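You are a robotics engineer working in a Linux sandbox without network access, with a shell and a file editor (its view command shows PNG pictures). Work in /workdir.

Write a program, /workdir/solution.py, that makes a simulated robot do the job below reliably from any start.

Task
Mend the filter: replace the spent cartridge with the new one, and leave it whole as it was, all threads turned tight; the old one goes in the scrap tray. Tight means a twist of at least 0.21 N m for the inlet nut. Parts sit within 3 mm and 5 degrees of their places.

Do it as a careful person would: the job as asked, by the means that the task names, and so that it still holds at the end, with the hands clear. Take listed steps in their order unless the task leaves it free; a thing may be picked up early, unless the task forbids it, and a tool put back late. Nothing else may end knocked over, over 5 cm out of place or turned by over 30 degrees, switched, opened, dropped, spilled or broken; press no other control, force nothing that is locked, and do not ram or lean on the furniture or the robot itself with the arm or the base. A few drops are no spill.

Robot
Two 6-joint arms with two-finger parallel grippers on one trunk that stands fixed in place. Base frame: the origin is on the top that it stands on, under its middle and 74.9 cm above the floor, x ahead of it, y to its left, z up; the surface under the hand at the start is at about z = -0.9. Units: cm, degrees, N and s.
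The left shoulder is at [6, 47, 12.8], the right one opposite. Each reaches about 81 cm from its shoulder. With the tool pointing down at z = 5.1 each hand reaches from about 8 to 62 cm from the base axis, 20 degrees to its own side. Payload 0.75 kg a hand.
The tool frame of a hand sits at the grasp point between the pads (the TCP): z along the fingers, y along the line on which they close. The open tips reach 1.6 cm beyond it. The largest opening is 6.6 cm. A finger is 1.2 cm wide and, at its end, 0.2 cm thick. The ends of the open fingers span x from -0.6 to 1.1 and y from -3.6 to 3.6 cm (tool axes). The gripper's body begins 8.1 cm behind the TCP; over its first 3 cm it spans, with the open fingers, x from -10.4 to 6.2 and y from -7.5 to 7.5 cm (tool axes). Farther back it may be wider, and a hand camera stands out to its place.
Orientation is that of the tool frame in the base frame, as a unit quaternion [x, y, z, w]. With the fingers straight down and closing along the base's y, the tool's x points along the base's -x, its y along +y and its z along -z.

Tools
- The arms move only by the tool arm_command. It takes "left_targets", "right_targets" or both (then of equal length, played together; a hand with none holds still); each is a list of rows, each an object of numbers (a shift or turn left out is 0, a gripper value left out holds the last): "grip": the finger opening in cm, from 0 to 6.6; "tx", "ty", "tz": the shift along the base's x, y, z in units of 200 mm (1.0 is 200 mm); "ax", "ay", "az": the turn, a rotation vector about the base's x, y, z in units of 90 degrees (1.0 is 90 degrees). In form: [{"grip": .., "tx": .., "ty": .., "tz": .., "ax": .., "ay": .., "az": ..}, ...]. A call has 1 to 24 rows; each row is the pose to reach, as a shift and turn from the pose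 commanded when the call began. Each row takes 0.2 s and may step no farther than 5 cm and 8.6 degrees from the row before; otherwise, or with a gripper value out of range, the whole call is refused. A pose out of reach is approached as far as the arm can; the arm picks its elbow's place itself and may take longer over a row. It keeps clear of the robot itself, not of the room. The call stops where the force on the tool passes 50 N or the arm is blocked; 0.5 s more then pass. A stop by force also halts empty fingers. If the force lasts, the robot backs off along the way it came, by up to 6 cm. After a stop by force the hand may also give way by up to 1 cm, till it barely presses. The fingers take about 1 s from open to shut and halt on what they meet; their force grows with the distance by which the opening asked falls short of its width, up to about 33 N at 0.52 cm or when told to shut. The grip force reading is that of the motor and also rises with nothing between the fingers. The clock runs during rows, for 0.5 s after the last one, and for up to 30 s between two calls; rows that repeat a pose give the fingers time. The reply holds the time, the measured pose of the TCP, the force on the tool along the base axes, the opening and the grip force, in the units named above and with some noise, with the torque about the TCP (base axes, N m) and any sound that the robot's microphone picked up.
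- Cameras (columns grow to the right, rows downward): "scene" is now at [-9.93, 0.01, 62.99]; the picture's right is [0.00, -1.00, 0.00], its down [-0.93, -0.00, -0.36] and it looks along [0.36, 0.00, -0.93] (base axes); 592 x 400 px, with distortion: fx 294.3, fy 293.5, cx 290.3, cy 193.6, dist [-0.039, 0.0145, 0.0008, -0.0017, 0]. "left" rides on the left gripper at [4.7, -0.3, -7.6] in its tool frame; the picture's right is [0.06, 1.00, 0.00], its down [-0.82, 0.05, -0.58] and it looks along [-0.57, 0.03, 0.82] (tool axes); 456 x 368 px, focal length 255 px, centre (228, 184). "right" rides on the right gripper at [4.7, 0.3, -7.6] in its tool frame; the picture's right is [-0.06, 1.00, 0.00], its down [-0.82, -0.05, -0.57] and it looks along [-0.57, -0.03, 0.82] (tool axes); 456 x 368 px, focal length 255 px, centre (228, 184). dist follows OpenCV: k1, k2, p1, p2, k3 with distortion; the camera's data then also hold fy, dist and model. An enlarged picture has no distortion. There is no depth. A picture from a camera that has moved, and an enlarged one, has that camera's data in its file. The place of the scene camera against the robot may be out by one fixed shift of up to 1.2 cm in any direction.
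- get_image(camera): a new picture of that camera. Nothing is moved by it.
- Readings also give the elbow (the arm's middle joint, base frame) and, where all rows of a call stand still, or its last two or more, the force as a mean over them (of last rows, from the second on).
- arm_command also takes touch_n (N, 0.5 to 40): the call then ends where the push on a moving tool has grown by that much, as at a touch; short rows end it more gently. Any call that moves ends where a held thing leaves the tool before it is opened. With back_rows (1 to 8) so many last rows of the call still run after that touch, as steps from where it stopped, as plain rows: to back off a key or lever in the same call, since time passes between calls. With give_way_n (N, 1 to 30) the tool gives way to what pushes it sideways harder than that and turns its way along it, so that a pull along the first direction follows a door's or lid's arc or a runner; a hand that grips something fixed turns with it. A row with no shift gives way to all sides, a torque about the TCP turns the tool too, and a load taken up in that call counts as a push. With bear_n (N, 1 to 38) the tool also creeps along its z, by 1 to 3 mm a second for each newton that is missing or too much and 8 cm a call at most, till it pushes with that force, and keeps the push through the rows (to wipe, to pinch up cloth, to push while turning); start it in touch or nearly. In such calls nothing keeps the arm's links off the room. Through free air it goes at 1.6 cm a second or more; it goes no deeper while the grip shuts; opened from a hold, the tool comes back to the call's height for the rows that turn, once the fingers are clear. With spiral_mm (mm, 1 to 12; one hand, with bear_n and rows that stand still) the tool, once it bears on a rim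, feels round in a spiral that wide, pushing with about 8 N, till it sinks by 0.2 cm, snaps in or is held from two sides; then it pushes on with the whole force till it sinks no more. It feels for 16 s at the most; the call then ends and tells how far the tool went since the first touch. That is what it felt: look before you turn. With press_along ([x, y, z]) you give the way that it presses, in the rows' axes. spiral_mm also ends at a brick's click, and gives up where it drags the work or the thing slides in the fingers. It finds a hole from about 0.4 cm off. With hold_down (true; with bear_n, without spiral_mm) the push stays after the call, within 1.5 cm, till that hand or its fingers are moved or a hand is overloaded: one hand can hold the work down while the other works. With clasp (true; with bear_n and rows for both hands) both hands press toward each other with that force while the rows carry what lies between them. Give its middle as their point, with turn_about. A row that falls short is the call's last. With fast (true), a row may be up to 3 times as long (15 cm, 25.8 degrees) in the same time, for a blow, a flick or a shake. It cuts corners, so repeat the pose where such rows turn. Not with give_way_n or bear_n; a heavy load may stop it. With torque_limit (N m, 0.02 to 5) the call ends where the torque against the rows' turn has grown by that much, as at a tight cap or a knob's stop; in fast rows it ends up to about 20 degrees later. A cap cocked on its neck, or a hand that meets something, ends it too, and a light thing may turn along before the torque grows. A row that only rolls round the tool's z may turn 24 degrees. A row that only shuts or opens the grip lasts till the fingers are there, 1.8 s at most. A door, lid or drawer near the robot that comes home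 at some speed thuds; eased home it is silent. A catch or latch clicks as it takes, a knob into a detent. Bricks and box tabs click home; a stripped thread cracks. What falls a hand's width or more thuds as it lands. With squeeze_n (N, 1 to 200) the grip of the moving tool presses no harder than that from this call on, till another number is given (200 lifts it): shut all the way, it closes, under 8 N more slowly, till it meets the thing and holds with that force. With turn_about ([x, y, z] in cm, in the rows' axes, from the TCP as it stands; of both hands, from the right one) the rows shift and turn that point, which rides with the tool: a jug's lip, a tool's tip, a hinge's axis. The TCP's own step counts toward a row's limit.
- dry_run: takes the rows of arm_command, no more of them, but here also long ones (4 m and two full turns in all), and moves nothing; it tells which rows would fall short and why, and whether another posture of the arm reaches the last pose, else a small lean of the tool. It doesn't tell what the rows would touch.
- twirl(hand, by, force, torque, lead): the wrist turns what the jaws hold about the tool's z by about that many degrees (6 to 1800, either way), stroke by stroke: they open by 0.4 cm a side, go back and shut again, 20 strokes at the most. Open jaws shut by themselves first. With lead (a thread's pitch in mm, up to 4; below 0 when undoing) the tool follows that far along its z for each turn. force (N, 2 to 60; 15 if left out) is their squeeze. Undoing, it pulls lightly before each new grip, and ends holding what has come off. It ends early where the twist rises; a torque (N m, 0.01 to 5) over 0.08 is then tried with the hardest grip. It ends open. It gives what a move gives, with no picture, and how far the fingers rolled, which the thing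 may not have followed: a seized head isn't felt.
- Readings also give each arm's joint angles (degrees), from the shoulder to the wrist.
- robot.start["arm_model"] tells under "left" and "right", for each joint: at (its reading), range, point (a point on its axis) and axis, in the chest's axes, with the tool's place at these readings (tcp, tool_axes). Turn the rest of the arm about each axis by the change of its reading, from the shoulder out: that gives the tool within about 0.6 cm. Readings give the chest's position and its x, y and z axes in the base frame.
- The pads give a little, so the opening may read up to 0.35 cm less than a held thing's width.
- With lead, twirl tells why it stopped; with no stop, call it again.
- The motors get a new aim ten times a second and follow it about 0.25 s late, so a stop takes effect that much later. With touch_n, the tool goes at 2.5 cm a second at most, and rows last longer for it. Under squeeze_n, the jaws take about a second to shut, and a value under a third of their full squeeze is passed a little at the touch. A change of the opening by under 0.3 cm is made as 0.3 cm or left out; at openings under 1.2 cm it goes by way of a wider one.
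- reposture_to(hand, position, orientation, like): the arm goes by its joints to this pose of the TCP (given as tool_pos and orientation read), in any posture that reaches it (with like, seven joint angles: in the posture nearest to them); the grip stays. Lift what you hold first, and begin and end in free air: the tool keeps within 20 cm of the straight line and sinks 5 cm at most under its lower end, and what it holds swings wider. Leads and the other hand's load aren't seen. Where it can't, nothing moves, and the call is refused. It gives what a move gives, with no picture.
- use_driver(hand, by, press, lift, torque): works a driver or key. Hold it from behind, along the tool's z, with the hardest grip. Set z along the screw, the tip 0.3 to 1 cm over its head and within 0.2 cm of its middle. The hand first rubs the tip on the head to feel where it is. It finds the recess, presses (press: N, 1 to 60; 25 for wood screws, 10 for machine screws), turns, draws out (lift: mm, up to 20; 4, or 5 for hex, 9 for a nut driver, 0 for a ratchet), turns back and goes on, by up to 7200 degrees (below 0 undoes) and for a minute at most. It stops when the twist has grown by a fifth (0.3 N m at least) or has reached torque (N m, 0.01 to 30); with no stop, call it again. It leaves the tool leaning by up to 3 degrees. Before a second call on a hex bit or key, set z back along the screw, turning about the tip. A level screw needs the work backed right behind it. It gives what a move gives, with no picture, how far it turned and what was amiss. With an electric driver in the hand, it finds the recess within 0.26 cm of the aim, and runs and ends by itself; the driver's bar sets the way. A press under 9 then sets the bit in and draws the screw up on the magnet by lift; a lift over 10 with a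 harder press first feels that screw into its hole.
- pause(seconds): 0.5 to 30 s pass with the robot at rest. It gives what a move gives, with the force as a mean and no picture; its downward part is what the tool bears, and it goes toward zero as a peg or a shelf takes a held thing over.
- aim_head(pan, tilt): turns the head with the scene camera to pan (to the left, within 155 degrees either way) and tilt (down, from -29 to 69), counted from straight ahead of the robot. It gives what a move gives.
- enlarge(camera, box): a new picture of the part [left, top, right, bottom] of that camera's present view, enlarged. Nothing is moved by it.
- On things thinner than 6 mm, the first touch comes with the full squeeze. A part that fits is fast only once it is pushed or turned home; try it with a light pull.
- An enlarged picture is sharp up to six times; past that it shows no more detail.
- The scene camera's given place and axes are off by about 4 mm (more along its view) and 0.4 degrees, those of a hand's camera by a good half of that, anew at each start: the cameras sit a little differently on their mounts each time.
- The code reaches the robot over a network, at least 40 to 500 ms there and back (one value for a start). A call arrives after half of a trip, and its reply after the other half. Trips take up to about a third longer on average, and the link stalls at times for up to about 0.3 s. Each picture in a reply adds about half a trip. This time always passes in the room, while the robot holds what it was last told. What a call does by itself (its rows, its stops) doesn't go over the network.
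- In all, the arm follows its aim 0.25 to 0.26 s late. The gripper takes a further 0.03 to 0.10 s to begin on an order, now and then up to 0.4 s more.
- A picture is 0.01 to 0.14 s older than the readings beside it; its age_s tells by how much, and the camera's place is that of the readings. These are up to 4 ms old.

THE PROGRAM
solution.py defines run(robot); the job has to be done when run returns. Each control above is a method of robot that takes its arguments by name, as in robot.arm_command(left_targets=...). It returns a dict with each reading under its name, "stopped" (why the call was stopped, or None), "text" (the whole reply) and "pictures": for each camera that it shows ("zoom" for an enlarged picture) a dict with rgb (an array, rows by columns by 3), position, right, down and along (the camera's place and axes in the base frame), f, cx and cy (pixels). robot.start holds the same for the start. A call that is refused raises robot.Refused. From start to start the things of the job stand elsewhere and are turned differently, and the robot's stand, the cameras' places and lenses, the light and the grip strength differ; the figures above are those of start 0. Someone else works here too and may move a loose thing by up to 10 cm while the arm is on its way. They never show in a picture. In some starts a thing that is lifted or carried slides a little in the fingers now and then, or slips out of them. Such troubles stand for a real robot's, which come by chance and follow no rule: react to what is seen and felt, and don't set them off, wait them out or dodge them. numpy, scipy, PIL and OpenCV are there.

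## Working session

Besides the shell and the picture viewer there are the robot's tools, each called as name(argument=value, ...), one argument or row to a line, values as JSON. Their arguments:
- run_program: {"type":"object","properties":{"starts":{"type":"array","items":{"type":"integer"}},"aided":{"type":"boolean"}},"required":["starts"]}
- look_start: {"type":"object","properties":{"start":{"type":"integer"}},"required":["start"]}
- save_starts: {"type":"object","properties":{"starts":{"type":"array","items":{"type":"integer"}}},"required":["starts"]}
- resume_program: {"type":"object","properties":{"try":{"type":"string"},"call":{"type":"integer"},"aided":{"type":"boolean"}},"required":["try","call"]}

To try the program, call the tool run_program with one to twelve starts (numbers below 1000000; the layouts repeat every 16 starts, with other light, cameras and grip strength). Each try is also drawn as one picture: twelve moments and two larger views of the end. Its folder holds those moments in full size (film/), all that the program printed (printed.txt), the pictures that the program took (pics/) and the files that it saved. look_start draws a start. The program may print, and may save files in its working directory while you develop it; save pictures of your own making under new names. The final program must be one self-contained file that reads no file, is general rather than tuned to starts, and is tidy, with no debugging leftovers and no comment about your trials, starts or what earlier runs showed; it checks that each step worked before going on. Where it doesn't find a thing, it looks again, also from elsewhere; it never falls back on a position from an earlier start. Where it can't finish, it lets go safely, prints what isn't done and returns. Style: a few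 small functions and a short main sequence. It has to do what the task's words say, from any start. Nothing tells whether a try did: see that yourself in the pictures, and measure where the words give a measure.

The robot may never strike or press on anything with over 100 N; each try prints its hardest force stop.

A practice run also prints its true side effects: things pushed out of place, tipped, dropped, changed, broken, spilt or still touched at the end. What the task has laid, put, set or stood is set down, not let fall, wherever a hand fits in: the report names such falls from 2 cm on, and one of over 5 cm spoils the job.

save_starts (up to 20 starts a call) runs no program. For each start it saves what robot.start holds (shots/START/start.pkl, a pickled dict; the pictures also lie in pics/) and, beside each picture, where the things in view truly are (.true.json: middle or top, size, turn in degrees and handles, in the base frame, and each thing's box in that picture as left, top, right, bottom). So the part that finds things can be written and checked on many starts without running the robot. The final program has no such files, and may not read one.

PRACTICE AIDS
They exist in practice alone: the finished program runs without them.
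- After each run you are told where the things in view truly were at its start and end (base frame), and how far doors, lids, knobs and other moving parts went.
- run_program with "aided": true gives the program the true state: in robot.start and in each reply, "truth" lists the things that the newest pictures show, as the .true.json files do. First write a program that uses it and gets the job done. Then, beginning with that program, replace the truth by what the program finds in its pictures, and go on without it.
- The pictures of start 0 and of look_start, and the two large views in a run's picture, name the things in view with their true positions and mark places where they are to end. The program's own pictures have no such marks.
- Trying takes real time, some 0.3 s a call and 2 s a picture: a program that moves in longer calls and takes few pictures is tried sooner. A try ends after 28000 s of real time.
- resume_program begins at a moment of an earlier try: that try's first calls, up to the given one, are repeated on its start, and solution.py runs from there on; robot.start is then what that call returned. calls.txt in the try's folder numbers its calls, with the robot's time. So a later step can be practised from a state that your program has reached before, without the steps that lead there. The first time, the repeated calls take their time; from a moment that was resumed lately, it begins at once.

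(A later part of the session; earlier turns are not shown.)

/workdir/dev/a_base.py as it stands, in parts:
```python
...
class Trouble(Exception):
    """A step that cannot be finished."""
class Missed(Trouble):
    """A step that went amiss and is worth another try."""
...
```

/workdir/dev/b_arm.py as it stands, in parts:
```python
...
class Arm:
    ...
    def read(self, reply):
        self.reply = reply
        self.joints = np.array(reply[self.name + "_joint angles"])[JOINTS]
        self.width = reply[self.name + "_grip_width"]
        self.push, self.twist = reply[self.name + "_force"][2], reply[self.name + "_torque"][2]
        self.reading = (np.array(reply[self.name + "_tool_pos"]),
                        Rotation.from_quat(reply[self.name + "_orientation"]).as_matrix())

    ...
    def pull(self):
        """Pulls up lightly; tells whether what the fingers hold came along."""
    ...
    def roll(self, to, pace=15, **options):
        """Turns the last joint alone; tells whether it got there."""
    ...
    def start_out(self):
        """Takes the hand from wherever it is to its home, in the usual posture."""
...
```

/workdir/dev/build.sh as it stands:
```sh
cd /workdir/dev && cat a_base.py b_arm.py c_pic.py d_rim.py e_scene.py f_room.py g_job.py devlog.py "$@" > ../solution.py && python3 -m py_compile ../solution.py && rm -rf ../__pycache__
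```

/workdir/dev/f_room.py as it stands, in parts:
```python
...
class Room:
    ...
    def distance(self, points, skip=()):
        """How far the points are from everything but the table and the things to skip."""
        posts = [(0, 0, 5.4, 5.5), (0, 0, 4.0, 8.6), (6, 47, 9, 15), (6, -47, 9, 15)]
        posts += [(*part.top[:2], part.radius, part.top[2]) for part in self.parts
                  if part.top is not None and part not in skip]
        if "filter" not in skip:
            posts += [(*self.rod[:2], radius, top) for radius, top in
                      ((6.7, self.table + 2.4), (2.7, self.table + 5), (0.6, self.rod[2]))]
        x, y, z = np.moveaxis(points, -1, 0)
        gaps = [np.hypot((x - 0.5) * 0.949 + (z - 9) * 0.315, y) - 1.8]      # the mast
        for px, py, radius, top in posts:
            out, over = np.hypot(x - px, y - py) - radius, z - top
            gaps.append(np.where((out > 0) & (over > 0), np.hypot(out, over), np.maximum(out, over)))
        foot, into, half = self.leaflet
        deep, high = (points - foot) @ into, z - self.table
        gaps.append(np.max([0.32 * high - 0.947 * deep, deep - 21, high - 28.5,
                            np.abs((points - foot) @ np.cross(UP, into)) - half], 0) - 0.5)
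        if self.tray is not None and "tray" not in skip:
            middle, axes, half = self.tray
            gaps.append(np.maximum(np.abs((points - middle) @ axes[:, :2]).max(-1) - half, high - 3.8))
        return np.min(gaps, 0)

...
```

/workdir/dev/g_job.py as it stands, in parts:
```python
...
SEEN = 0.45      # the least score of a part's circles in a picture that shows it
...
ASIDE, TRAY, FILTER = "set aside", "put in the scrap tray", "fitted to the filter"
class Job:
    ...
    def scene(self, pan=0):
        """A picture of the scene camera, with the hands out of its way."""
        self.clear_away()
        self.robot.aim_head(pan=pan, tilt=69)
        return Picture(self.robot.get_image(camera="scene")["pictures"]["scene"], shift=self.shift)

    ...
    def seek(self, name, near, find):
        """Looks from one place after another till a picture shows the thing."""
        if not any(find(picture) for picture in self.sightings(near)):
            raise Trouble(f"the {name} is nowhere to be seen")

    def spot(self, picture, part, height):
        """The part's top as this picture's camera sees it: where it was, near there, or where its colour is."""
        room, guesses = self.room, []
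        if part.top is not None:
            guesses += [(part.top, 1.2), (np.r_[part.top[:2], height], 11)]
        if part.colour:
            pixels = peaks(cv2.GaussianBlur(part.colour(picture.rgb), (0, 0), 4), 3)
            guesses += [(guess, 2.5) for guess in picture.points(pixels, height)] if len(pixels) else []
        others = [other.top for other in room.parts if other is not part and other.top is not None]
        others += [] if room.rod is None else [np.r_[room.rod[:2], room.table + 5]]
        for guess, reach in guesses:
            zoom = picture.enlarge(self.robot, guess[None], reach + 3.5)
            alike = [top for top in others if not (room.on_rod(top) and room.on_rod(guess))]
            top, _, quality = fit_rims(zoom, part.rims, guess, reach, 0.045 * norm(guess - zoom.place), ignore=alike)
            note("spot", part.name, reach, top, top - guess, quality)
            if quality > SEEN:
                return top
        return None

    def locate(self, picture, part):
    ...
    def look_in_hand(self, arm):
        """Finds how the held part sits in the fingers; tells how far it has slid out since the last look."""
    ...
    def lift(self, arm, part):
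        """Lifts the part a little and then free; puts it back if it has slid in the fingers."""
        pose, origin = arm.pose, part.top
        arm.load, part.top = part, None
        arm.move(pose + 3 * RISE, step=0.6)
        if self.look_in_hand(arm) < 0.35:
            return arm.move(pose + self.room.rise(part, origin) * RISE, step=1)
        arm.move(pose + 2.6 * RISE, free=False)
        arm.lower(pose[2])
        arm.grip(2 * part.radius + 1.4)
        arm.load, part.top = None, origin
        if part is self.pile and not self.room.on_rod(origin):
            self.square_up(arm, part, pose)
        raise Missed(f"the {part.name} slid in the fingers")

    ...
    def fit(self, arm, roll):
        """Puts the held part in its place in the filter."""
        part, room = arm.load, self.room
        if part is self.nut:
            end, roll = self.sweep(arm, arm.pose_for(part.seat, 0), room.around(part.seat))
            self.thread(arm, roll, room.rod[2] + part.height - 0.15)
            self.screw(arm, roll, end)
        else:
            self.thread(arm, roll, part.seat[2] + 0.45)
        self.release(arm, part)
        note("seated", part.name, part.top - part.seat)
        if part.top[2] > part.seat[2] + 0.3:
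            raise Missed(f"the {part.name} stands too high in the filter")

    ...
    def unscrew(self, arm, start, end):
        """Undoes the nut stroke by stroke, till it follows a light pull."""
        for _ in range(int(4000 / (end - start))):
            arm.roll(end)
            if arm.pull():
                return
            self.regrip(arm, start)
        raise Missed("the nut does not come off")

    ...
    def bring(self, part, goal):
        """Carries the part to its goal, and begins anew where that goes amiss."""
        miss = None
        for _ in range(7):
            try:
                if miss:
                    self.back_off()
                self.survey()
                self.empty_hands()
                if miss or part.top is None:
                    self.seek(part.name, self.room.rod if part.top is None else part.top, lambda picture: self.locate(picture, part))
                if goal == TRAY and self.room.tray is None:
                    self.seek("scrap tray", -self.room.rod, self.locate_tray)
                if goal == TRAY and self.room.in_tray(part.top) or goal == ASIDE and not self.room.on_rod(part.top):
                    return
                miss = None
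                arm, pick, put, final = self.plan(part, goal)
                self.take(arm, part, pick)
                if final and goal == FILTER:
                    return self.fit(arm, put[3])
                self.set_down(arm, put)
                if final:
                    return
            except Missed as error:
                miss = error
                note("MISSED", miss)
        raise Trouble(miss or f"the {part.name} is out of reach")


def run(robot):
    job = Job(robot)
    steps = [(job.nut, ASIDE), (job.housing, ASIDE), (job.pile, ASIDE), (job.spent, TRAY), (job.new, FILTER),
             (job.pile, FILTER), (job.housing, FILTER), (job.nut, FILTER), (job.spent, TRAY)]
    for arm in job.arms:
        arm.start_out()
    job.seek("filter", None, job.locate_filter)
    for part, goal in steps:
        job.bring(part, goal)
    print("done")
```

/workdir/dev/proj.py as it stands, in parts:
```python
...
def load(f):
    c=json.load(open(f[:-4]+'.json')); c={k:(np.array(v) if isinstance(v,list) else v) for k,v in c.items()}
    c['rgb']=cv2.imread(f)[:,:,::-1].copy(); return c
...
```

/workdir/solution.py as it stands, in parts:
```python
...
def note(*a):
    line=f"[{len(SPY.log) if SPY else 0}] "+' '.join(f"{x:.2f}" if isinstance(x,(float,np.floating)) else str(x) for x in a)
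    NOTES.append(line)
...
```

```bash
cd /workdir; python3 - <<'E'
import pickle,numpy as np
np.set_printoptions(precision=2,suppress=True,linewidth=200)
s,log=pickle.load(open('/workdir/runs/027_start34/log.pkl','rb'))
for i in (50,51,52,53,588,589,590,591,839,840,841,842):
    n,kw,r=log[i-1]
    print(i,n,r.get('time'),r.get('left_joint angles'),r.get('left_tool_pos'),r.get('left_grip_width'))
    if i in(52,590,841):
        for row in kw['left_targets'][::3]: print('   ',{k:round(v*(20 if k[0]=='t' else 90),2) for k,v in row.items()})
print(log[589][2]['text'])
print(log[586][2]['truth'][:2])
E
```

```text
50 arm_command 110.2 [81.0, 5.2, 0.0, 98.8, -4.1, 77.1, -149.2] [13.19, 10.28, 14.98] 6.6
51 arm_command 111.6 [81.1, 5.3, 0.0, 98.9, -4.2, 76.9, -149.1] [13.19, 10.3, 14.86] 2.97
52 arm_command 116.3 [81.1, 5.1, 0.0, 98.9, -4.3, 76.9, 150.4] [13.18, 10.29, 14.96] 2.97
    {'tx': -0.0, 'ty': -0.0, 'tz': -0.0, 'ax': -1.0, 'ay': -0.35, 'az': 14.25}
    {'tx': -0.0, 'ty': -0.01, 'tz': -0.0, 'ax': -4.0, 'ay': -1.4, 'az': 56.99}
    {'tx': -0.0, 'ty': -0.01, 'tz': -0.0, 'ax': -7.0, 'ay': -2.46, 'az': 99.72}
    {'tx': 0.0, 'ty': -0.02, 'tz': 0.0, 'ax': -10.0, 'ay': -3.51, 'az': 142.46}
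    {'tx': 0.01, 'ty': -0.01, 'tz': 0.0, 'ax': 12.2, 'ay': 4.28, 'az': -173.81}
    {'tx': 0.01, 'ty': -0.01, 'tz': 0.0, 'ax': 9.2, 'ay': 3.23, 'az': -131.07}
    {'tx': 0.01, 'ty': -0.0, 'tz': 0.0, 'ax': 6.2, 'ay': 2.18, 'az': -88.33}
53 arm_command 117.5 [81.1, 5.4, 0.0, 98.6, -4.3, 77.3, 150.7] [13.17, 10.28, 14.96] 2.97
588 arm_command 877.9 [81.2, 4.5, 0.0, 97.9, -4.0, 78.1, -149.4] [13.1, 10.26, 15.83] 6.6
589 arm_command 879.3 [81.1, 4.7, 0.0, 97.9, -4.2, 78.2, -149.4] [13.18, 10.32, 15.73] 2.94
590 arm_command 881.8 [79.4, 4.2, 0.0, 98.5, -6.8, 79.9, -36.0] [15.01, 11.52, 15.88] 0.0
    {'tx': -0.0, 'ty': -0.0, 'tz': -0.0, 'ax': -0.96, 'ay': -0.28, 'az': 14.25}
    {'tx': -0.0, 'ty': -0.01, 'tz': -0.0, 'ax': -3.85, 'ay': -1.1, 'az': 57.0}
    {'tx': -0.0, 'ty': -0.01, 'tz': -0.0, 'ax': -6.74, 'ay': -1.93, 'az': 99.75}
    {'tx': 0.0, 'ty': -0.02, 'tz': 0.0, 'ax': -9.63, 'ay': -2.75, 'az': 142.51}
    {'tx': 0.01, 'ty': -0.01, 'tz': 0.0, 'ax': 11.75, 'ay': 3.36, 'az': -173.86}
    {'tx': 0.01, 'ty': -0.01, 'tz': 0.0, 'ax': 8.86, 'ay': 2.53, 'az': -131.1}
    {'tx': 0.01, 'ty': -0.0, 'tz': 0.0, 'ax': 5.97, 'ay': 1.71, 'az': -88.35}
591 arm_command 883.0 [79.8, 4.2, 0.0, 97.6, -6.9, 80.7, -35.9] [14.82, 11.33, 16.36] 0.0
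839 enlarge None None None None
840 arm_command 1221.9 [105.4, -1.1, 0.0, 124.4, -4.1, 57.8, 0.6] [-0.82, 17.63, 6.5] 3.03
841 arm_command 1224.8 [91.2, -7.1, 0.0, 112.8, -4.1, 74.8, 3.2] [6.72, 16.05, 15.26] 0.0
    {'tx': 1.53, 'ty': -0.2, 'tz': 1.47, 'ax': -0.14, 'ay': -0.01, 'az': 3.15}
    {'tx': 5.31, 'ty': -0.81, 'tz': 5.84, 'ax': -0.2, 'ay': -0.24, 'az': 10.67}
    {'tx': 7.88, 'ty': -1.23, 'tz': 8.81, 'ax': -0.55, 'ay': -0.24, 'az': 21.5}
    {'tx': 8.12, 'ty': -1.29, 'tz': 8.94, 'ax': -1.51, 'ay': 0.07, 'az': 39.24}
    {'tx': 8.37, 'ty': -1.37, 'tz': 8.91, 'ax': -2.2, 'ay': 0.18, 'az': 56.99}
    {'tx': 8.61, 'ty': -1.48, 'tz': 8.69, 'ax': -2.64, 'ay': -0.05, 'az': 74.73}
    {'tx': 8.86, 'ty': -1.58, 'tz': 8.44, 'ax': -3.15, 'ay': -0.56, 'az': 92.46}
    {'tx': 9.11, 'ty': -1.64, 'tz': 8.6, 'ax': -4.33, 'ay': -0.61, 'az': 110.19}
842 arm_command 1226.4 [91.2, -7.1, 0.0, 112.8, -4.1, 74.6, 3.2] [6.71, 16.0, 15.26] 6.57
time: 881.8
left_tool_pos: [15.01, 11.52, 15.88]
left_orientation: [0.849, 0.524, 0.062, 0.001]
left_force: [0.3, -0.5, 0.7]
left_torque: [0.15, -0.06, 0.01]
left_grip_width: 0.0
left_gripper_force: 24.3
left_joint angles: [79.4, 4.2, 0.0, 98.5, -6.8, 79.9, -36.0]
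left_elbow: [7.5, 38.99, 42.3]
right_tool_pos: [26.68, -41.5, 33.05]
right_orientation: [-0.154, 0.988, 0.033, -0.008]
right_force: [-2.7, 0.2, -4.5]
right_torque: [0.1, -0.21, 0.01]
right_grip_width: 6.6
right_gripper_force: 0.0
right_joint angles: [11.4, -23.6, 0.0, 93.5, 4.1, 110.8, -5.0]
right_elbow: [-0.39, -48.31, 42.7]
left joints allow a turn about the tool's z of: [130.0, -210.0]
chest position: [-0.0, -0.0, 12.8]
chest axes: [[1.0, 0.0, 0.0], [0.0, 1.0, 0.0], [0.0, 0.0, 1.0]]
head pan, tilt: [-0.1, 68.7]
stopped in row 9 (left hand): the held thing left the tool; the commanded pose is now the measured one
[{'name': 'filter housing', 'centre': [12.4, 10.3, 8.2], 'size': [5.4, 5.3, 9.4], 'yaw': -90.0, 'tilt': 0, 'foot_top_z': [3.5, 12.9]}, {'name': 'inlet nut', 'centre': [12.4, 10.3, 15.1], 'size': [3.1, 3.1, 2.5], 'yaw': 145.0, 'tilt': 0, 'foot_top_z': [13.8, 16.4]}]
```

```bash
cd /workdir; ls runs/027_start34 runs/027_start34/film; cat runs/027_start34/printed.txt | tail -5; python3 -c "
import json,glob
for f in glob.glob('shots/0/pics/*scene.true.json'):
    for t in json.load(open(f)) if isinstance(json.load(open(f)),list) else json.load(open(f)).get('things'): print(t)
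"
```

```text
runs/027_start34:
calls.txt
film
film.png
fits.pkl
log.pkl
notes.txt
pics
printed.txt
solution.py

runs/027_start34/film:
00_0s.png
01_80s.png
02_159s.png
03_302s.png
04_448s.png
05_519s.png
06_624s.png
07_837s.png
08_962s.png
09_1125s.png
10_1209s.png
11_1237s.png
<run_path>.Trouble: no hand can get at the inlet nut
{'name': 'new cartridge', 'centre': [9.6, -3.0, 0.9], 'size': [4.2, 4.2, 3.5], 'yaw': 155.0, 'tilt': 0, 'foot_top_z': [-0.9, 2.7], 'box': [293, 200, 312, 222]}
{'name': 'filter housing', 'centre': [9.9, 11.0, 7.5], 'size': [5.1, 5.0, 8.9], 'yaw': -100.0, 'tilt': 0, 'foot_top_z': [3.0, 12.0], 'box': [217, 180, 250, 218]}
{'name': 'inlet nut', 'centre': [9.9, 11.0, 13.3], 'size': [3.0, 3.0, 2.4], 'yaw': -94.0, 'tilt': 0, 'foot_top_z': [12.1, 14.5], 'box': [220, 181, 238, 199]}
{'name': 'scrap', 'top': [1.1, -23.0, -0.5], 'size': [12.0, 12.0], 'yaw': -100.0}
```

View /workdir/runs/027_start34/film.png

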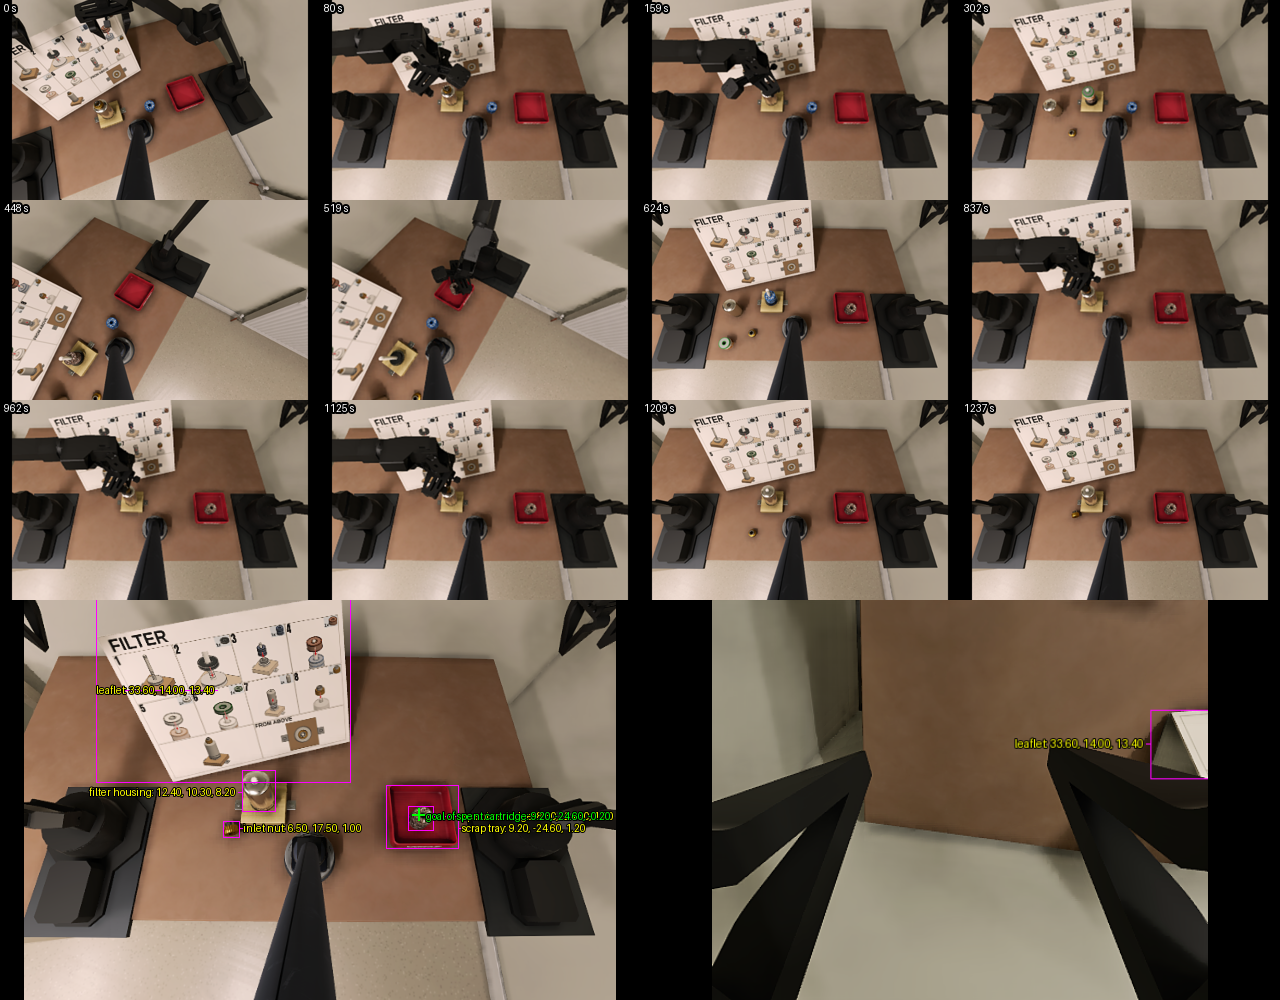

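```bash
cd /workdir; cat runs/02[3-7]_*/notes.txt | grep ' spot ' | awk '{n=$3; q=$NF; print n, q}' | sort | awk '{a[$1]=a[$1]" "$2} END{for(k in a) print k":"a[k]}' | cut -c1-400; echo; cat runs/02[3-7]_*/notes.txt | grep -e ' look ' | awk '{n=$3; q=$NF; print n, q}' | sort | awk '{a[$1]=a[$1]" "$2} END{for(k in a) print k":"a[k]}' | cut -c1-200; echo; cat runs/02[3-7]_*/notes.txt | grep -e ' in hand ' | sed 's/\[[^]]*\]//g' | awk '{print $3, $(NF-1)}' | sort | awk '{a[$1]=a[$1]" "$2} END{for(k in a) print k":"a[k]}' | cut -c1-200; grep -h 'thread inlet' runs/02[0-5]*/notes.txt | cut -c1-120 | head -20; df -h /workdir | tail -1; nproc
```

```text
spent: 0.27 0.28 0.28 0.29 0.29 0.29 0.29 0.31 0.32 0.33 0.34 0.35 0.48 0.68 0.71 1.22 1.22 1.22 1.22 1.22 1.22 1.22 1.23 1.23 1.27 1.28 1.28 1.28 1.28 1.28 1.28 1.29 1.29 1.29
new: 1.11 1.26 1.27 1.30 1.32 1.33 1.34 1.38 1.38 1.39 1.39 1.39 1.39 1.40 1.40 1.41 1.41 1.41 1.41 1.49 1.49 1.50 1.50 1.50
inlet: 0.33 0.34 0.51 0.53 1.11 1.11 1.11 1.11 1.11 1.11 1.11 1.11 1.11 1.12 1.12 1.12 1.13 1.14 1.15 1.15 1.15 1.15 1.15 1.15 1.15 1.15 1.16 1.16 1.16 1.17 1.17 1.17 1.18 1.18 1.19 1.19 1.21 1.22 1.28 1.28 1.29
pile: 1.50 1.51 1.51 1.59 1.59 1.60 1.60 1.60 1.65 1.65 1.65 1.65
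housing: 1.19 1.20 1.21 1.21 1.21 1.22 1.23 1.49 1.49 1.51 1.51 1.51 1.52 1.60 1.60 1.60 1.61 1.61

spent: 0.48 0.53 0.61 0.62 0.62 0.72 0.72 0.73 0.73 0.76 0.76 0.78 0.78 0.84 0.89 0.91 1.03 1.07 1.15 1.16 1.16 1.17 1.24 1.27
new: 1.00 1.01 1.02 1.06 1.07 1.08 1.09 1.11 1.30 1.32 1.43 1.43 1.43 1.52 1.53 1.57
inlet: 0.96 1.00 1.01 1.02 1.02 1.02 1.03 1.03 1.04 1.04 1.05 1.05 1.05 1.05 1.06 1.06 1.06 1.06 1.06 1.06 1.06 1.06 1.07 1.07 1.07 1.07 1.08 1.08 1.08 1.08 1.08 1.09 1.09 1.09 1.09 1.09 1.09 1.09 1.0
top: 1.17 1.18 1.20 1.21 1.21 1.22 1.23 1.23 1.25 1.27 1.53 1.54 1.57 1.58 1.58 1.59 1.59 1.60 1.61 1.62
filter: 0.04 0.98 0.99 1.00 1.00 1.01 1.04 1.08 1.10 1.41 1.41 1.42 1.43 1.44 1.44 1.48 1.49 1.52
pile: 1.13 1.17 1.20 1.23 1.28 1.32 1.57 1.57 1.60 1.60 1.70 1.70
housing: 0.89 0.90 0.95 0.97 0.98 1.06 1.35 1.38 1.40 1.46 1.53 1.56

spent: 0.40 0.46 0.47 0.51 0.53 0.66 0.87 0.89 0.90 0.93 0.94 0.99 1.02 1.02 1.04 1.06 1.10 1.12 1.12
new: 1.07 1.15 1.26 1.29 1.29 1.31 1.32 1.34 1.34 1.35 1.37 1.38 1.40 1.40 1.42 1.44
inlet: 0.21 1.06 1.13 1.14 1.14 1.14 1.14 1.14 1.14 1.14 1.15 1.15 1.15 1.15 1.15 1.15 1.16 1.17 1.17 1.17 1.18 1.18 1.18 1.19 1.19 1.19 1.20 1.20 1.20 1.20 1.20 1.20 1.21 1.22 1.22 1.22 1.24
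top: 1.34 1.35 1.35 1.36 1.36 1.37 1.37 1.38 1.38 1.38 1.39 1.39 1.39 1.41 1.41 1.43 1.46 1.47 1.50 1.51
filter: 0.99 1.03 1.03 1.08 1.12 1.13 1.13 1.17 1.19 1.19 1.20 1.21 1.21 1.22 1.22 1.22 1.24 1.24 1.24 1.25 1.26 1.27 1.28 1.29 1.35 1.41
pile: 1.33 1.35 1.35 1.36 1.37 1.39 1.40 1.42 1.45 1.48 1.49 1.51
housing: 1.18 1.18 1.20 1.25 1.31 1.34 1.35 1.39 1.39 1.42 1.45 1.47
[360] thread inlet nut [-0.03 -0.16 -0.14  0.36 -0.13  0.2 ] 0.15 True
[370] thread inlet nut [ 0.05 -0.11 -0.35  0.1  -0.23  0.5 ] 0.15 True
[419] thread inlet nut [-0.02 -0.09 -0.24  0.    0.05  0.32] 0.15 True
[406] thread inlet nut [ 0.02 -0.08 -0.29  0.3  -0.3  -0.  ] 0.15 True
/dev/vda        252G  1.7G   80G   2% /
2
```

```bash
cd /workdir; grep -e 'spent' runs/02[5-7]_*/notes.txt | grep -v plan | cut -c1-170 | sed 's/  */ /g; s/runs.//; s/.notes.txt//' | head -70; cat dev/fits.py
```

```text
025_start32:[164] look spent cartridge [10.08 11.46 7.03] [ 0.67 0.68 -0.55] 0.61
025_start32:[188] look spent cartridge [ 9.46 11.15 7.45] [ 0.02 -0.02 0.02] 0.72
025_start32:[190] grasp spent cartridge [ 0.03 0.09 -0.16 -0.21 -0.05 0.11] 4.03 4.19
025_start32:[192] in hand spent cartridge [ 0.03 -0.03 -0.01] [ 0.94 0.21 -0.41] 0.93 [1.76] 4.03
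025_start32:[195] in hand spent cartridge [-0.03 0.02 0.01] [-0.19 0.33 0.08] 0.87 [1.68] 4.03
025_start32:[214] down spent cartridge [-0.03 0.19 -0.2 1.1 0.44 -0.01]
025_start32:[218] look spent cartridge [ 0.76 -22.68 3.06] [ 0. -0.07 0.01] 1.03
025_start33:[136] look spent cartridge [17.82 8.71 7.98] [0.83 0.17 0.27] 0.72
025_start33:[160] look spent cartridge [17.02 9.3 7.39] [-0.02 0.08 -0.11] 0.89
025_start33:[162] grasp spent cartridge [ 0.01 -0.12 -0.28 -0.33 -0.2 0.01] 4.02 4.18
025_start33:[164] in hand spent cartridge [-0.08 -0.04 -0.36] [ 0.73 -0.66 -0.15] 1.12 [1.75] 4.02
025_start33:[166] in hand spent cartridge [-0. 0.01 0.01] [ 0.14 0.08 -0.03] 1.12 [1.8] 4.02
025_start33:[186] down spent cartridge [ 0.06 0.27 -0.41 -0.77 0.52 -0.32]
025_start33:[190] look spent cartridge [ 11.85 -25.2 2.92] [-0.04 -0.04 -0.06] 1.24
025_start35:[168] look spent cartridge [14.62 9.53 7.14] [-0. 0.77 -0.36] 0.62
025_start35:[192] look spent cartridge [14.43 8.9 7.18] [-0.04 0.01 -0.08] 0.91
025_start35:[194] grasp spent cartridge [ 0.03 -0.05 -0.23 -0.12 -0.22 0.13] 4.14 4.27
025_start35:[196] in hand spent cartridge [ 0.04 0.08 -0.04] [ 0.43 0.03 -0.09] 1.06 [1.71] 4.14
025_start35:[198] in hand spent cartridge [ 0.01 0.01 -0.04] [ 0.11 0.3 -0.02] 1.10 [1.92] 4.14
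025_start35:[217] down spent cartridge [-0.02 0.18 -0.16 0.47 0.69 0.25]
025_start35:[221] look spent cartridge [ 5.81 -25.13 2.8 ] [-0.01 0.03 -0.1 ] 1.27
025_start36:[178] look spent cartridge [10.02 8.81 8.24] [-0.91 -0.29 -0.38] 0.53
025_start36:[202] look spent cartridge [10.96 8.68 8.58] [-0. 0.08 -0.13] 0.76
025_start36:[204] grasp spent cartridge [-0.02 0.08 -0.14 0.1 0.09 0.21] 4.26 4.39
025_start36:[206] in hand spent cartridge [-0.04 -0.01 -0.1 ] [ 0.9 -0.18 -0.18] 1.04 [1.7] 4.26
025_start36:[208] in hand spent cartridge [ 0.01 -0.02 -0.01] [-0.31 0.23 0.06] 1.02 [1.61] 4.26
025_start36:[226] down spent cartridge [-0.03 0.18 -0.07 -0.33 0.47 -0.1 ]
025_start36:[230] look spent cartridge [ 4.54 -25.19 3.98] [-0.07 -0.04 -0.01] 1.16
025_start37:[151] look spent cartridge [20. 11.71 7.91] [ 1.07 -0.15 -0.25] 0.48
025_start37:[175] look spent cartridge [19.03 12.2 7.51] [-0. 0.01 -0.05] 0.62
025_start37:[177] grasp spent cartridge [-0.01 0.05 -0.15 -0.03 -0.03 0.05] 4.11 4.30
025_start37:[179] in hand spent cartridge [-0.1 0.03 0. ] [ 0.24 0.19 -0.1 ] 0.99 [1.72] 4.11
025_start37:[182] in hand spent cartridge [-0. 0.02 -0.01] [-0.06 -0.14 0.03] 0.94 [1.53] 4.11
025_start37:[202] down spent cartridge [-0.07 0.24 -0.68 0.42 0.31 0.01]
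025_start37:[206] look spent cartridge [ 14.06 -22.36 3.01] [-0.01 -0.08 -0.01] 1.17
027_start32:[228] look spent cartridge [ 9.4 11.28 7.18] [-0.01 0.09 -0.14] 0.76
027_start32:[231] grasp spent cartridge [ 0.01 -0.01 -0.2 0.31 0.09 -0.14] 4.03 4.22
027_start32:[233] in hand spent cartridge [-1.19 0.37 2.74] [-10.03 3.56 5.92] 0.40 [1.01] 4.03
027_start32:[238] MISSED the spent cartridge slid in the fingers
027_start32:[251] spot spent cartridge 1.20 [ 9.59 10.93 6.8 ] [ 0.19 -0.35 -0.38] 0.29
027_start32:[252] spot spent cartridge 11 [ 7.92 10.14 3.19] [-1.48 -1.14 0.55] 0.28
027_start32:[255] spot spent cartridge 1.20 [10.55 10.93 6.65] [ 1.15 -0.35 -0.53] 0.35
027_start32:[256] spot spent cartridge 11 [11.79 12.7 4.07] [2.38 1.42 1.43] 0.34
027_start32:[259] spot spent cartridge 1.20 [ 9.36 11.76 6.45] [-0.04 0.48 -0.73] 0.48
027_start32:[261] look spent cartridge [ 9.41 11.25 7.17] [ 0.01 -0.03 -0.02] 0.73
027_start32:[263] grasp spent cartridge [-0.05 -0.01 -0.16 -0.13 0.07 -0.06] 4.06 4.22
027_start32:[265] in hand spent cartridge [-0.07 0.04 -0.08] [ 0.74 -0.27 -0.32] 0.53 [1.27] 4.06
027_start32:[269] in hand spent cartridge [ 0.04 0.04 -0.01] [-0.02 0.79 0.01] 0.89 [1.66] 4.06
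027_start32:[287] down spent cartridge [-0.06 0.03 -0.13 0.78 -0.14 0.27]
027_start32:[291] look spent cartridge [ 0.64 -23.14 2.85] [-0.02 -0.05 -0.06] 1.07
027_start32:[298] spot spent cartridge 1.20 [ 0.69 -23.87 2.07] [ 0.05 -0.74 -0.78] 1.28
027_start32:[364] spot spent cartridge 1.20 [ 0.69 -23.86 2.11] [ 0.05 -0.72 -0.74] 1.28
027_start32:[410] spot spent cartridge 1.20 [ 0.69 -23.87 2.08] [ 0.05 -0.74 -0.78] 1.28
027_start32:[468] spot spent cartridge 1.20 [ 0.69 -23.86 2.11] [ 0.04 -0.72 -0.74] 1.28
027_start32:[596] spot spent cartridge 1.20 [ 0.69 -23.87 2.08] [ 0.05 -0.73 -0.77] 1.27
027_start34:[227] look spent cartridge [12.24 10.12 8.05] [-0.01 0.06 -0.12] 0.73
027_start34:[230] grasp spent cartridge [-0.07 -0.09 -0.1 -0.06 -0.09 -0.13] 4.29 4.43
027_start34:[232] in hand spent cartridge [-1.33 -0.2 3.02] [-9.56 6.37 5.88] 0.47 [0.87] 4.29
027_start34:[243] MISSED the spent cartridge slid in the fingers
027_start34:[256] spot spent cartridge 1.20 [12.13 10. 7.57] [-0.1 -0.11 -0.48] 0.28
027_start34:[257] spot spent cartridge 11 [17.37 12.68 1.35] [ 5.13 2.56 -1.47] 0.32
027_start34:[260] spot spent cartridge 1.20 [12.2 9.42 7.52] [-0.03 -0.69 -0.53] 0.29
027_start34:[261] spot spent cartridge 11 [18.12 10.48 1.56] [ 5.88 0.36 -1.25] 0.29
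027_start34:[264] spot spent cartridge 1.20 [12.48 10.33 8.02] [ 0.24 0.22 -0.03] 0.68
027_start34:[266] look spent cartridge [12.23 10.15 8.06] [-0. 0.04 0.01] 0.78
027_start34:[268] grasp spent cartridge [-0.04 -0.05 -0.26 0.2 -0.33 0.2 ] 4.29 4.43
027_start34:[270] in hand spent cartridge [-1.4 -0.22 2.95] [-9.51 6.33 5.81] 0.46 [0.83] 4.29
027_start34:[281] MISSED the spent cartridge slid in the fingers
027_start34:[294] spot spent cartridge 1.20 [12.16 9.98 7.57] [-0.07 -0.17 -0.49] 0.27
027_start34:[295] spot spent cartridge 11 [17.04 12.5 2.16] [ 4.81 2.35 -0.65] 0.33
"""python3 fits.py RUN [calls...] : overlays of the rim fits"""
from off import *
G=load_code('a_base','b_arm','c_pic','d_rim'); globals().update(G)
def getpic(run,F):
    for x in sorted(glob.glob(f'/workdir/runs/{run}/pics/*_zoom.json')):
        j=json.load(open(x))
        if np.allclose(j['position'],F['given'],atol=.02) and abs(j['f']-F['f'])<.1 and abs(j['cx']-.5-F['c'][0])<.1 and abs(j['cy']-.5-F['c'][1])<.1 and np.allclose(j['position'],F['given'],atol=.006):
            j['rgb']=np.array(Image.open(x[:-5]+'.png').convert('RGB')); p=Picture(j); p.place,p.axes=F['place'],F['axes']; return p
def fits(run): return pickle.load(open(f'/workdir/runs/{run}/fits.pkl','rb'))
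if __name__=='__main__':
    run=sys.argv[1]; calls=[int(a) for a in sys.argv[2:]]; ims=[]
    for F in fits(run):
        if calls and F['call'] not in calls: continue
        p=getpic(run,F)
        if p is None: print('no pic',F['call']); continue
        ims.append(draw(G,p,F['rims'],F['out'][0],F['out'][1],1,txt=f"{F['call']} {F['out'][2]:.2f}"))
    sheet(ims,4)
```

```bash
cd /workdir/dev; python3 fits.py 027_start34 227 232 270 256 264; cp ../pics/m.png ../pics/m1.png;  python3 fits.py 027_start32 228 233 265 269 291; grep 'in hand spent' ../runs/027_start3[46]/notes.txt
```

```text
../runs/027_start34/notes.txt:[232] in hand spent cartridge [-1.33 -0.2   3.02] [-9.56  6.37  5.88] 0.47 [0.87] 4.29
../runs/027_start34/notes.txt:[270] in hand spent cartridge [-1.4  -0.22  2.95] [-9.51  6.33  5.81] 0.46 [0.83] 4.29
../runs/027_start34/notes.txt:[308] in hand spent cartridge [-0.07  0.06 -0.14] [ 0.56 -0.14 -0.24] 0.51 [1.26] 4.29
../runs/027_start34/notes.txt:[312] in hand spent cartridge [-0.02  0.03  0.  ] [-0.13  0.2   0.06] 0.90 [1.56] 4.29
../runs/027_start36/notes.txt:[234] in hand spent cartridge [ 0.1  -0.08 -0.3 ] [ 1.87  0.24 -0.36] 0.66 [1.1] 4.26
../runs/027_start36/notes.txt:[237] in hand spent cartridge [-0.01 -0.    0.05] [-0.33  0.19  0.06] 1.02 [1.64] 4.26
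```

View /workdir/pics/m1.png

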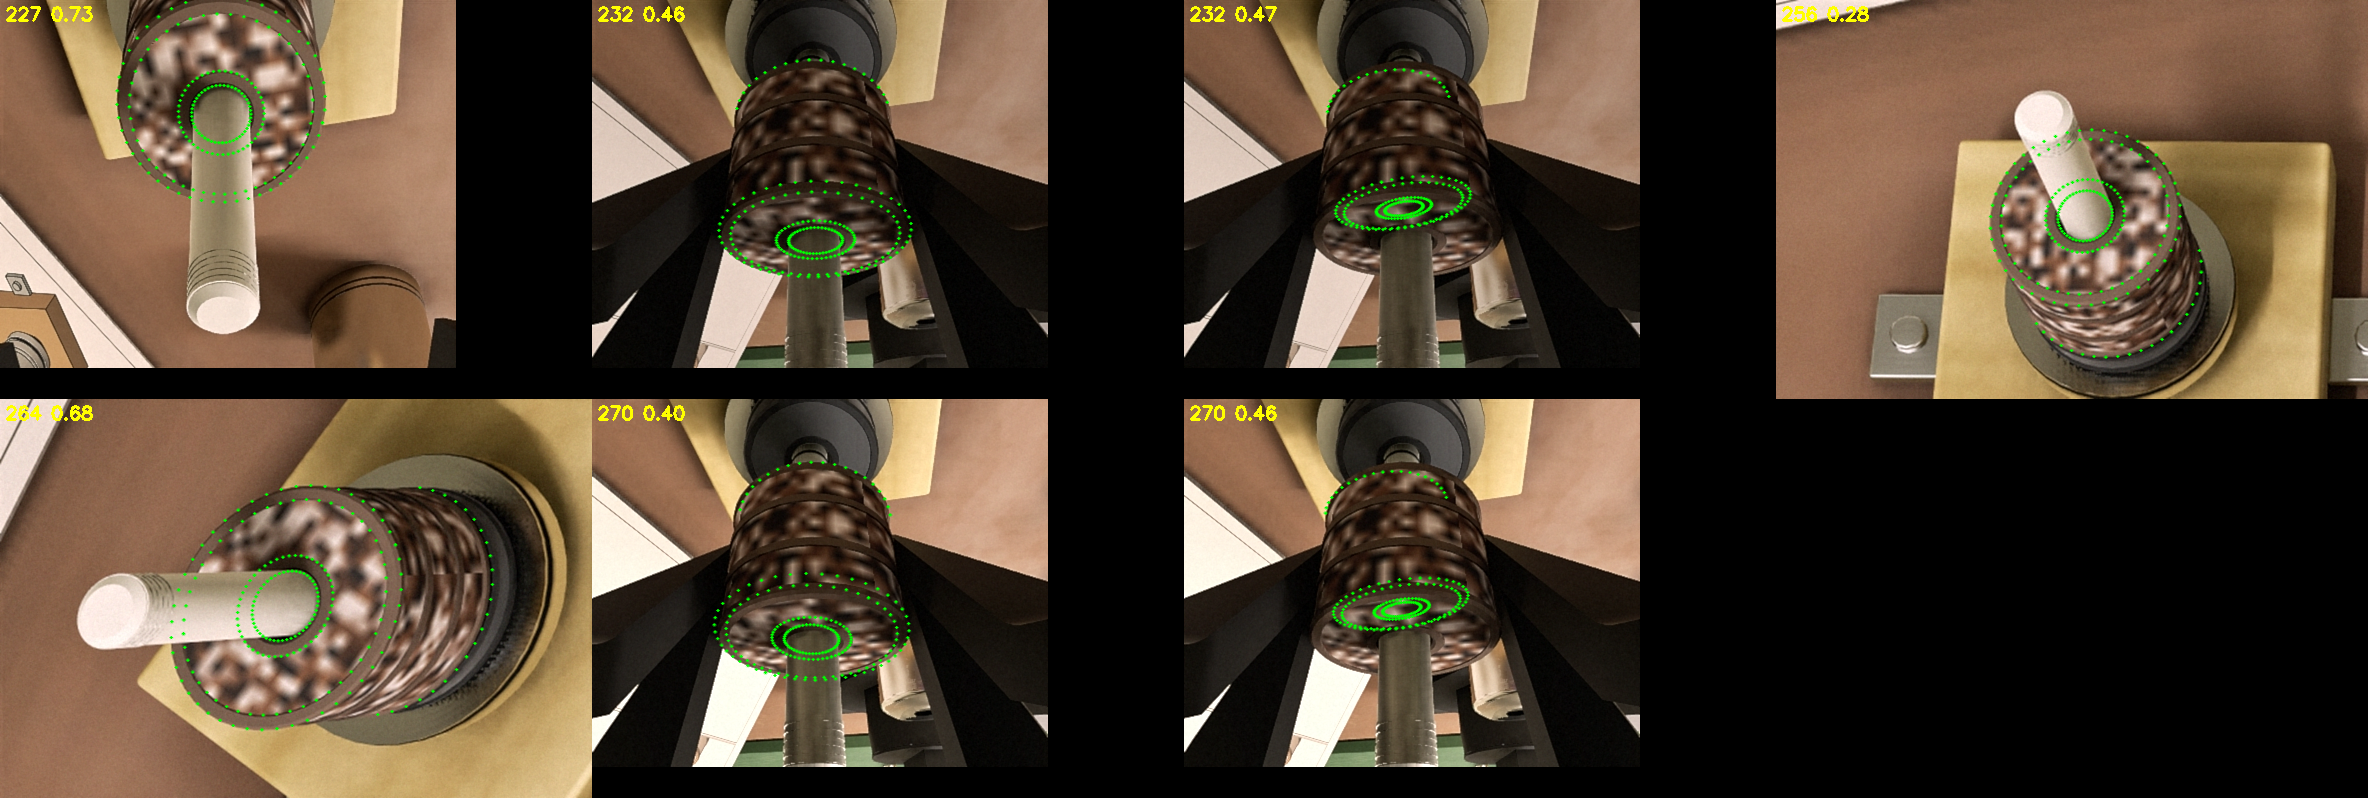

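```bash
cd /workdir/dev; python3 - <<'E'
import re
s=open('g_job.py').read()
def rep(a,b):
    global s
    assert s.count(a)==1,(a,s.count(a))
    s=s.replace(a,b)
rep("""            if quality > SEEN:
                return top
        return None
""","""            if quality > (SEEN if guess is part.top else 1.5 * SEEN):
                return top
        return None
""")
rep("if self.look_in_hand(arm) < 0.35:","if part is self.spent or self.look_in_hand(arm) < 0.35:")
rep("room.rod[2] + part.height - 0.15)","room.rod[2] + part.height + 0.4)")
rep("""            arm.roll(end)
            if arm.pull():
""","""            if not arm.roll(end):
                raise Missed("the nut slipped from the fingers")
            if arm.pull():
""")
rep('''def run(robot):
    job = Job(robot)
    steps = [(job.nut, ASIDE), (job.housing, ASIDE), (job.pile, ASIDE), (job.spent, TRAY), (job.new, FILTER),
             (job.pile, FILTER), (job.housing, FILTER), (job.nut, FILTER), (job.spent, TRAY)]
    for arm in job.arms:
        arm.start_out()
    job.seek("filter", None, job.locate_filter)
    for part, goal in steps:
        job.bring(part, goal)
    print("done")
''','''def run(robot):
    job = Job(robot)
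    steps = [(job.nut, ASIDE), (job.housing, ASIDE), (job.pile, ASIDE), (job.spent, TRAY), (job.new, FILTER),
             (job.pile, FILTER), (job.housing, FILTER), (job.nut, FILTER), (job.spent, TRAY)]
    try:
        for arm in job.arms:
            arm.start_out()
        job.seek("filter", None, job.locate_filter)
        while steps:
            job.bring(*steps[0])
            steps.pop(0)
        print("The filter is mended.")
    except (Trouble, robot.Refused) as trouble:
        print(f"Stopped, as {trouble}. Not done:", "; ".join(f"{part.name} {goal}" for part, goal in steps[:-1] or steps))
        job.give_up()
''')
rep('''        raise Trouble(miss or f"the {part.name} is out of reach")
''','''        raise Trouble(miss or f"the {part.name} is out of reach")

    def give_up(self):
        """Sets down what the hands hold and takes them out of the way."""
        for step in (self.back_off, self.empty_hands, self.clear_away):
            try:
                step()
            except (Trouble, self.robot.Refused) as trouble:
                print(f"While letting go, {trouble}.")
''')
open('g_job.py','w').write(s)
s=open('f_room.py').read()
rep("((6.7, self.table + 2.4)","((5.8, self.table + 2.4)")
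open('f_room.py','w').write(s)
E
cat > final.sh <<'E'
# the finished program: the parts without the notes
cd /workdir/dev && cat a_base.py b_arm.py c_pic.py d_rim.py e_scene.py f_room.py g_job.py | grep -v '^ *note(' | python3 -c "import sys;print(sys.stdin.read().rstrip())" > ../solution.py && python3 -m py_compile ../solution.py && rm -rf ../__pycache__ && grep -c note ../solution.py; wc -l ../solution.py
E
sh final.sh; sh build.sh
```

```text
1
1071 ../solution.py
```

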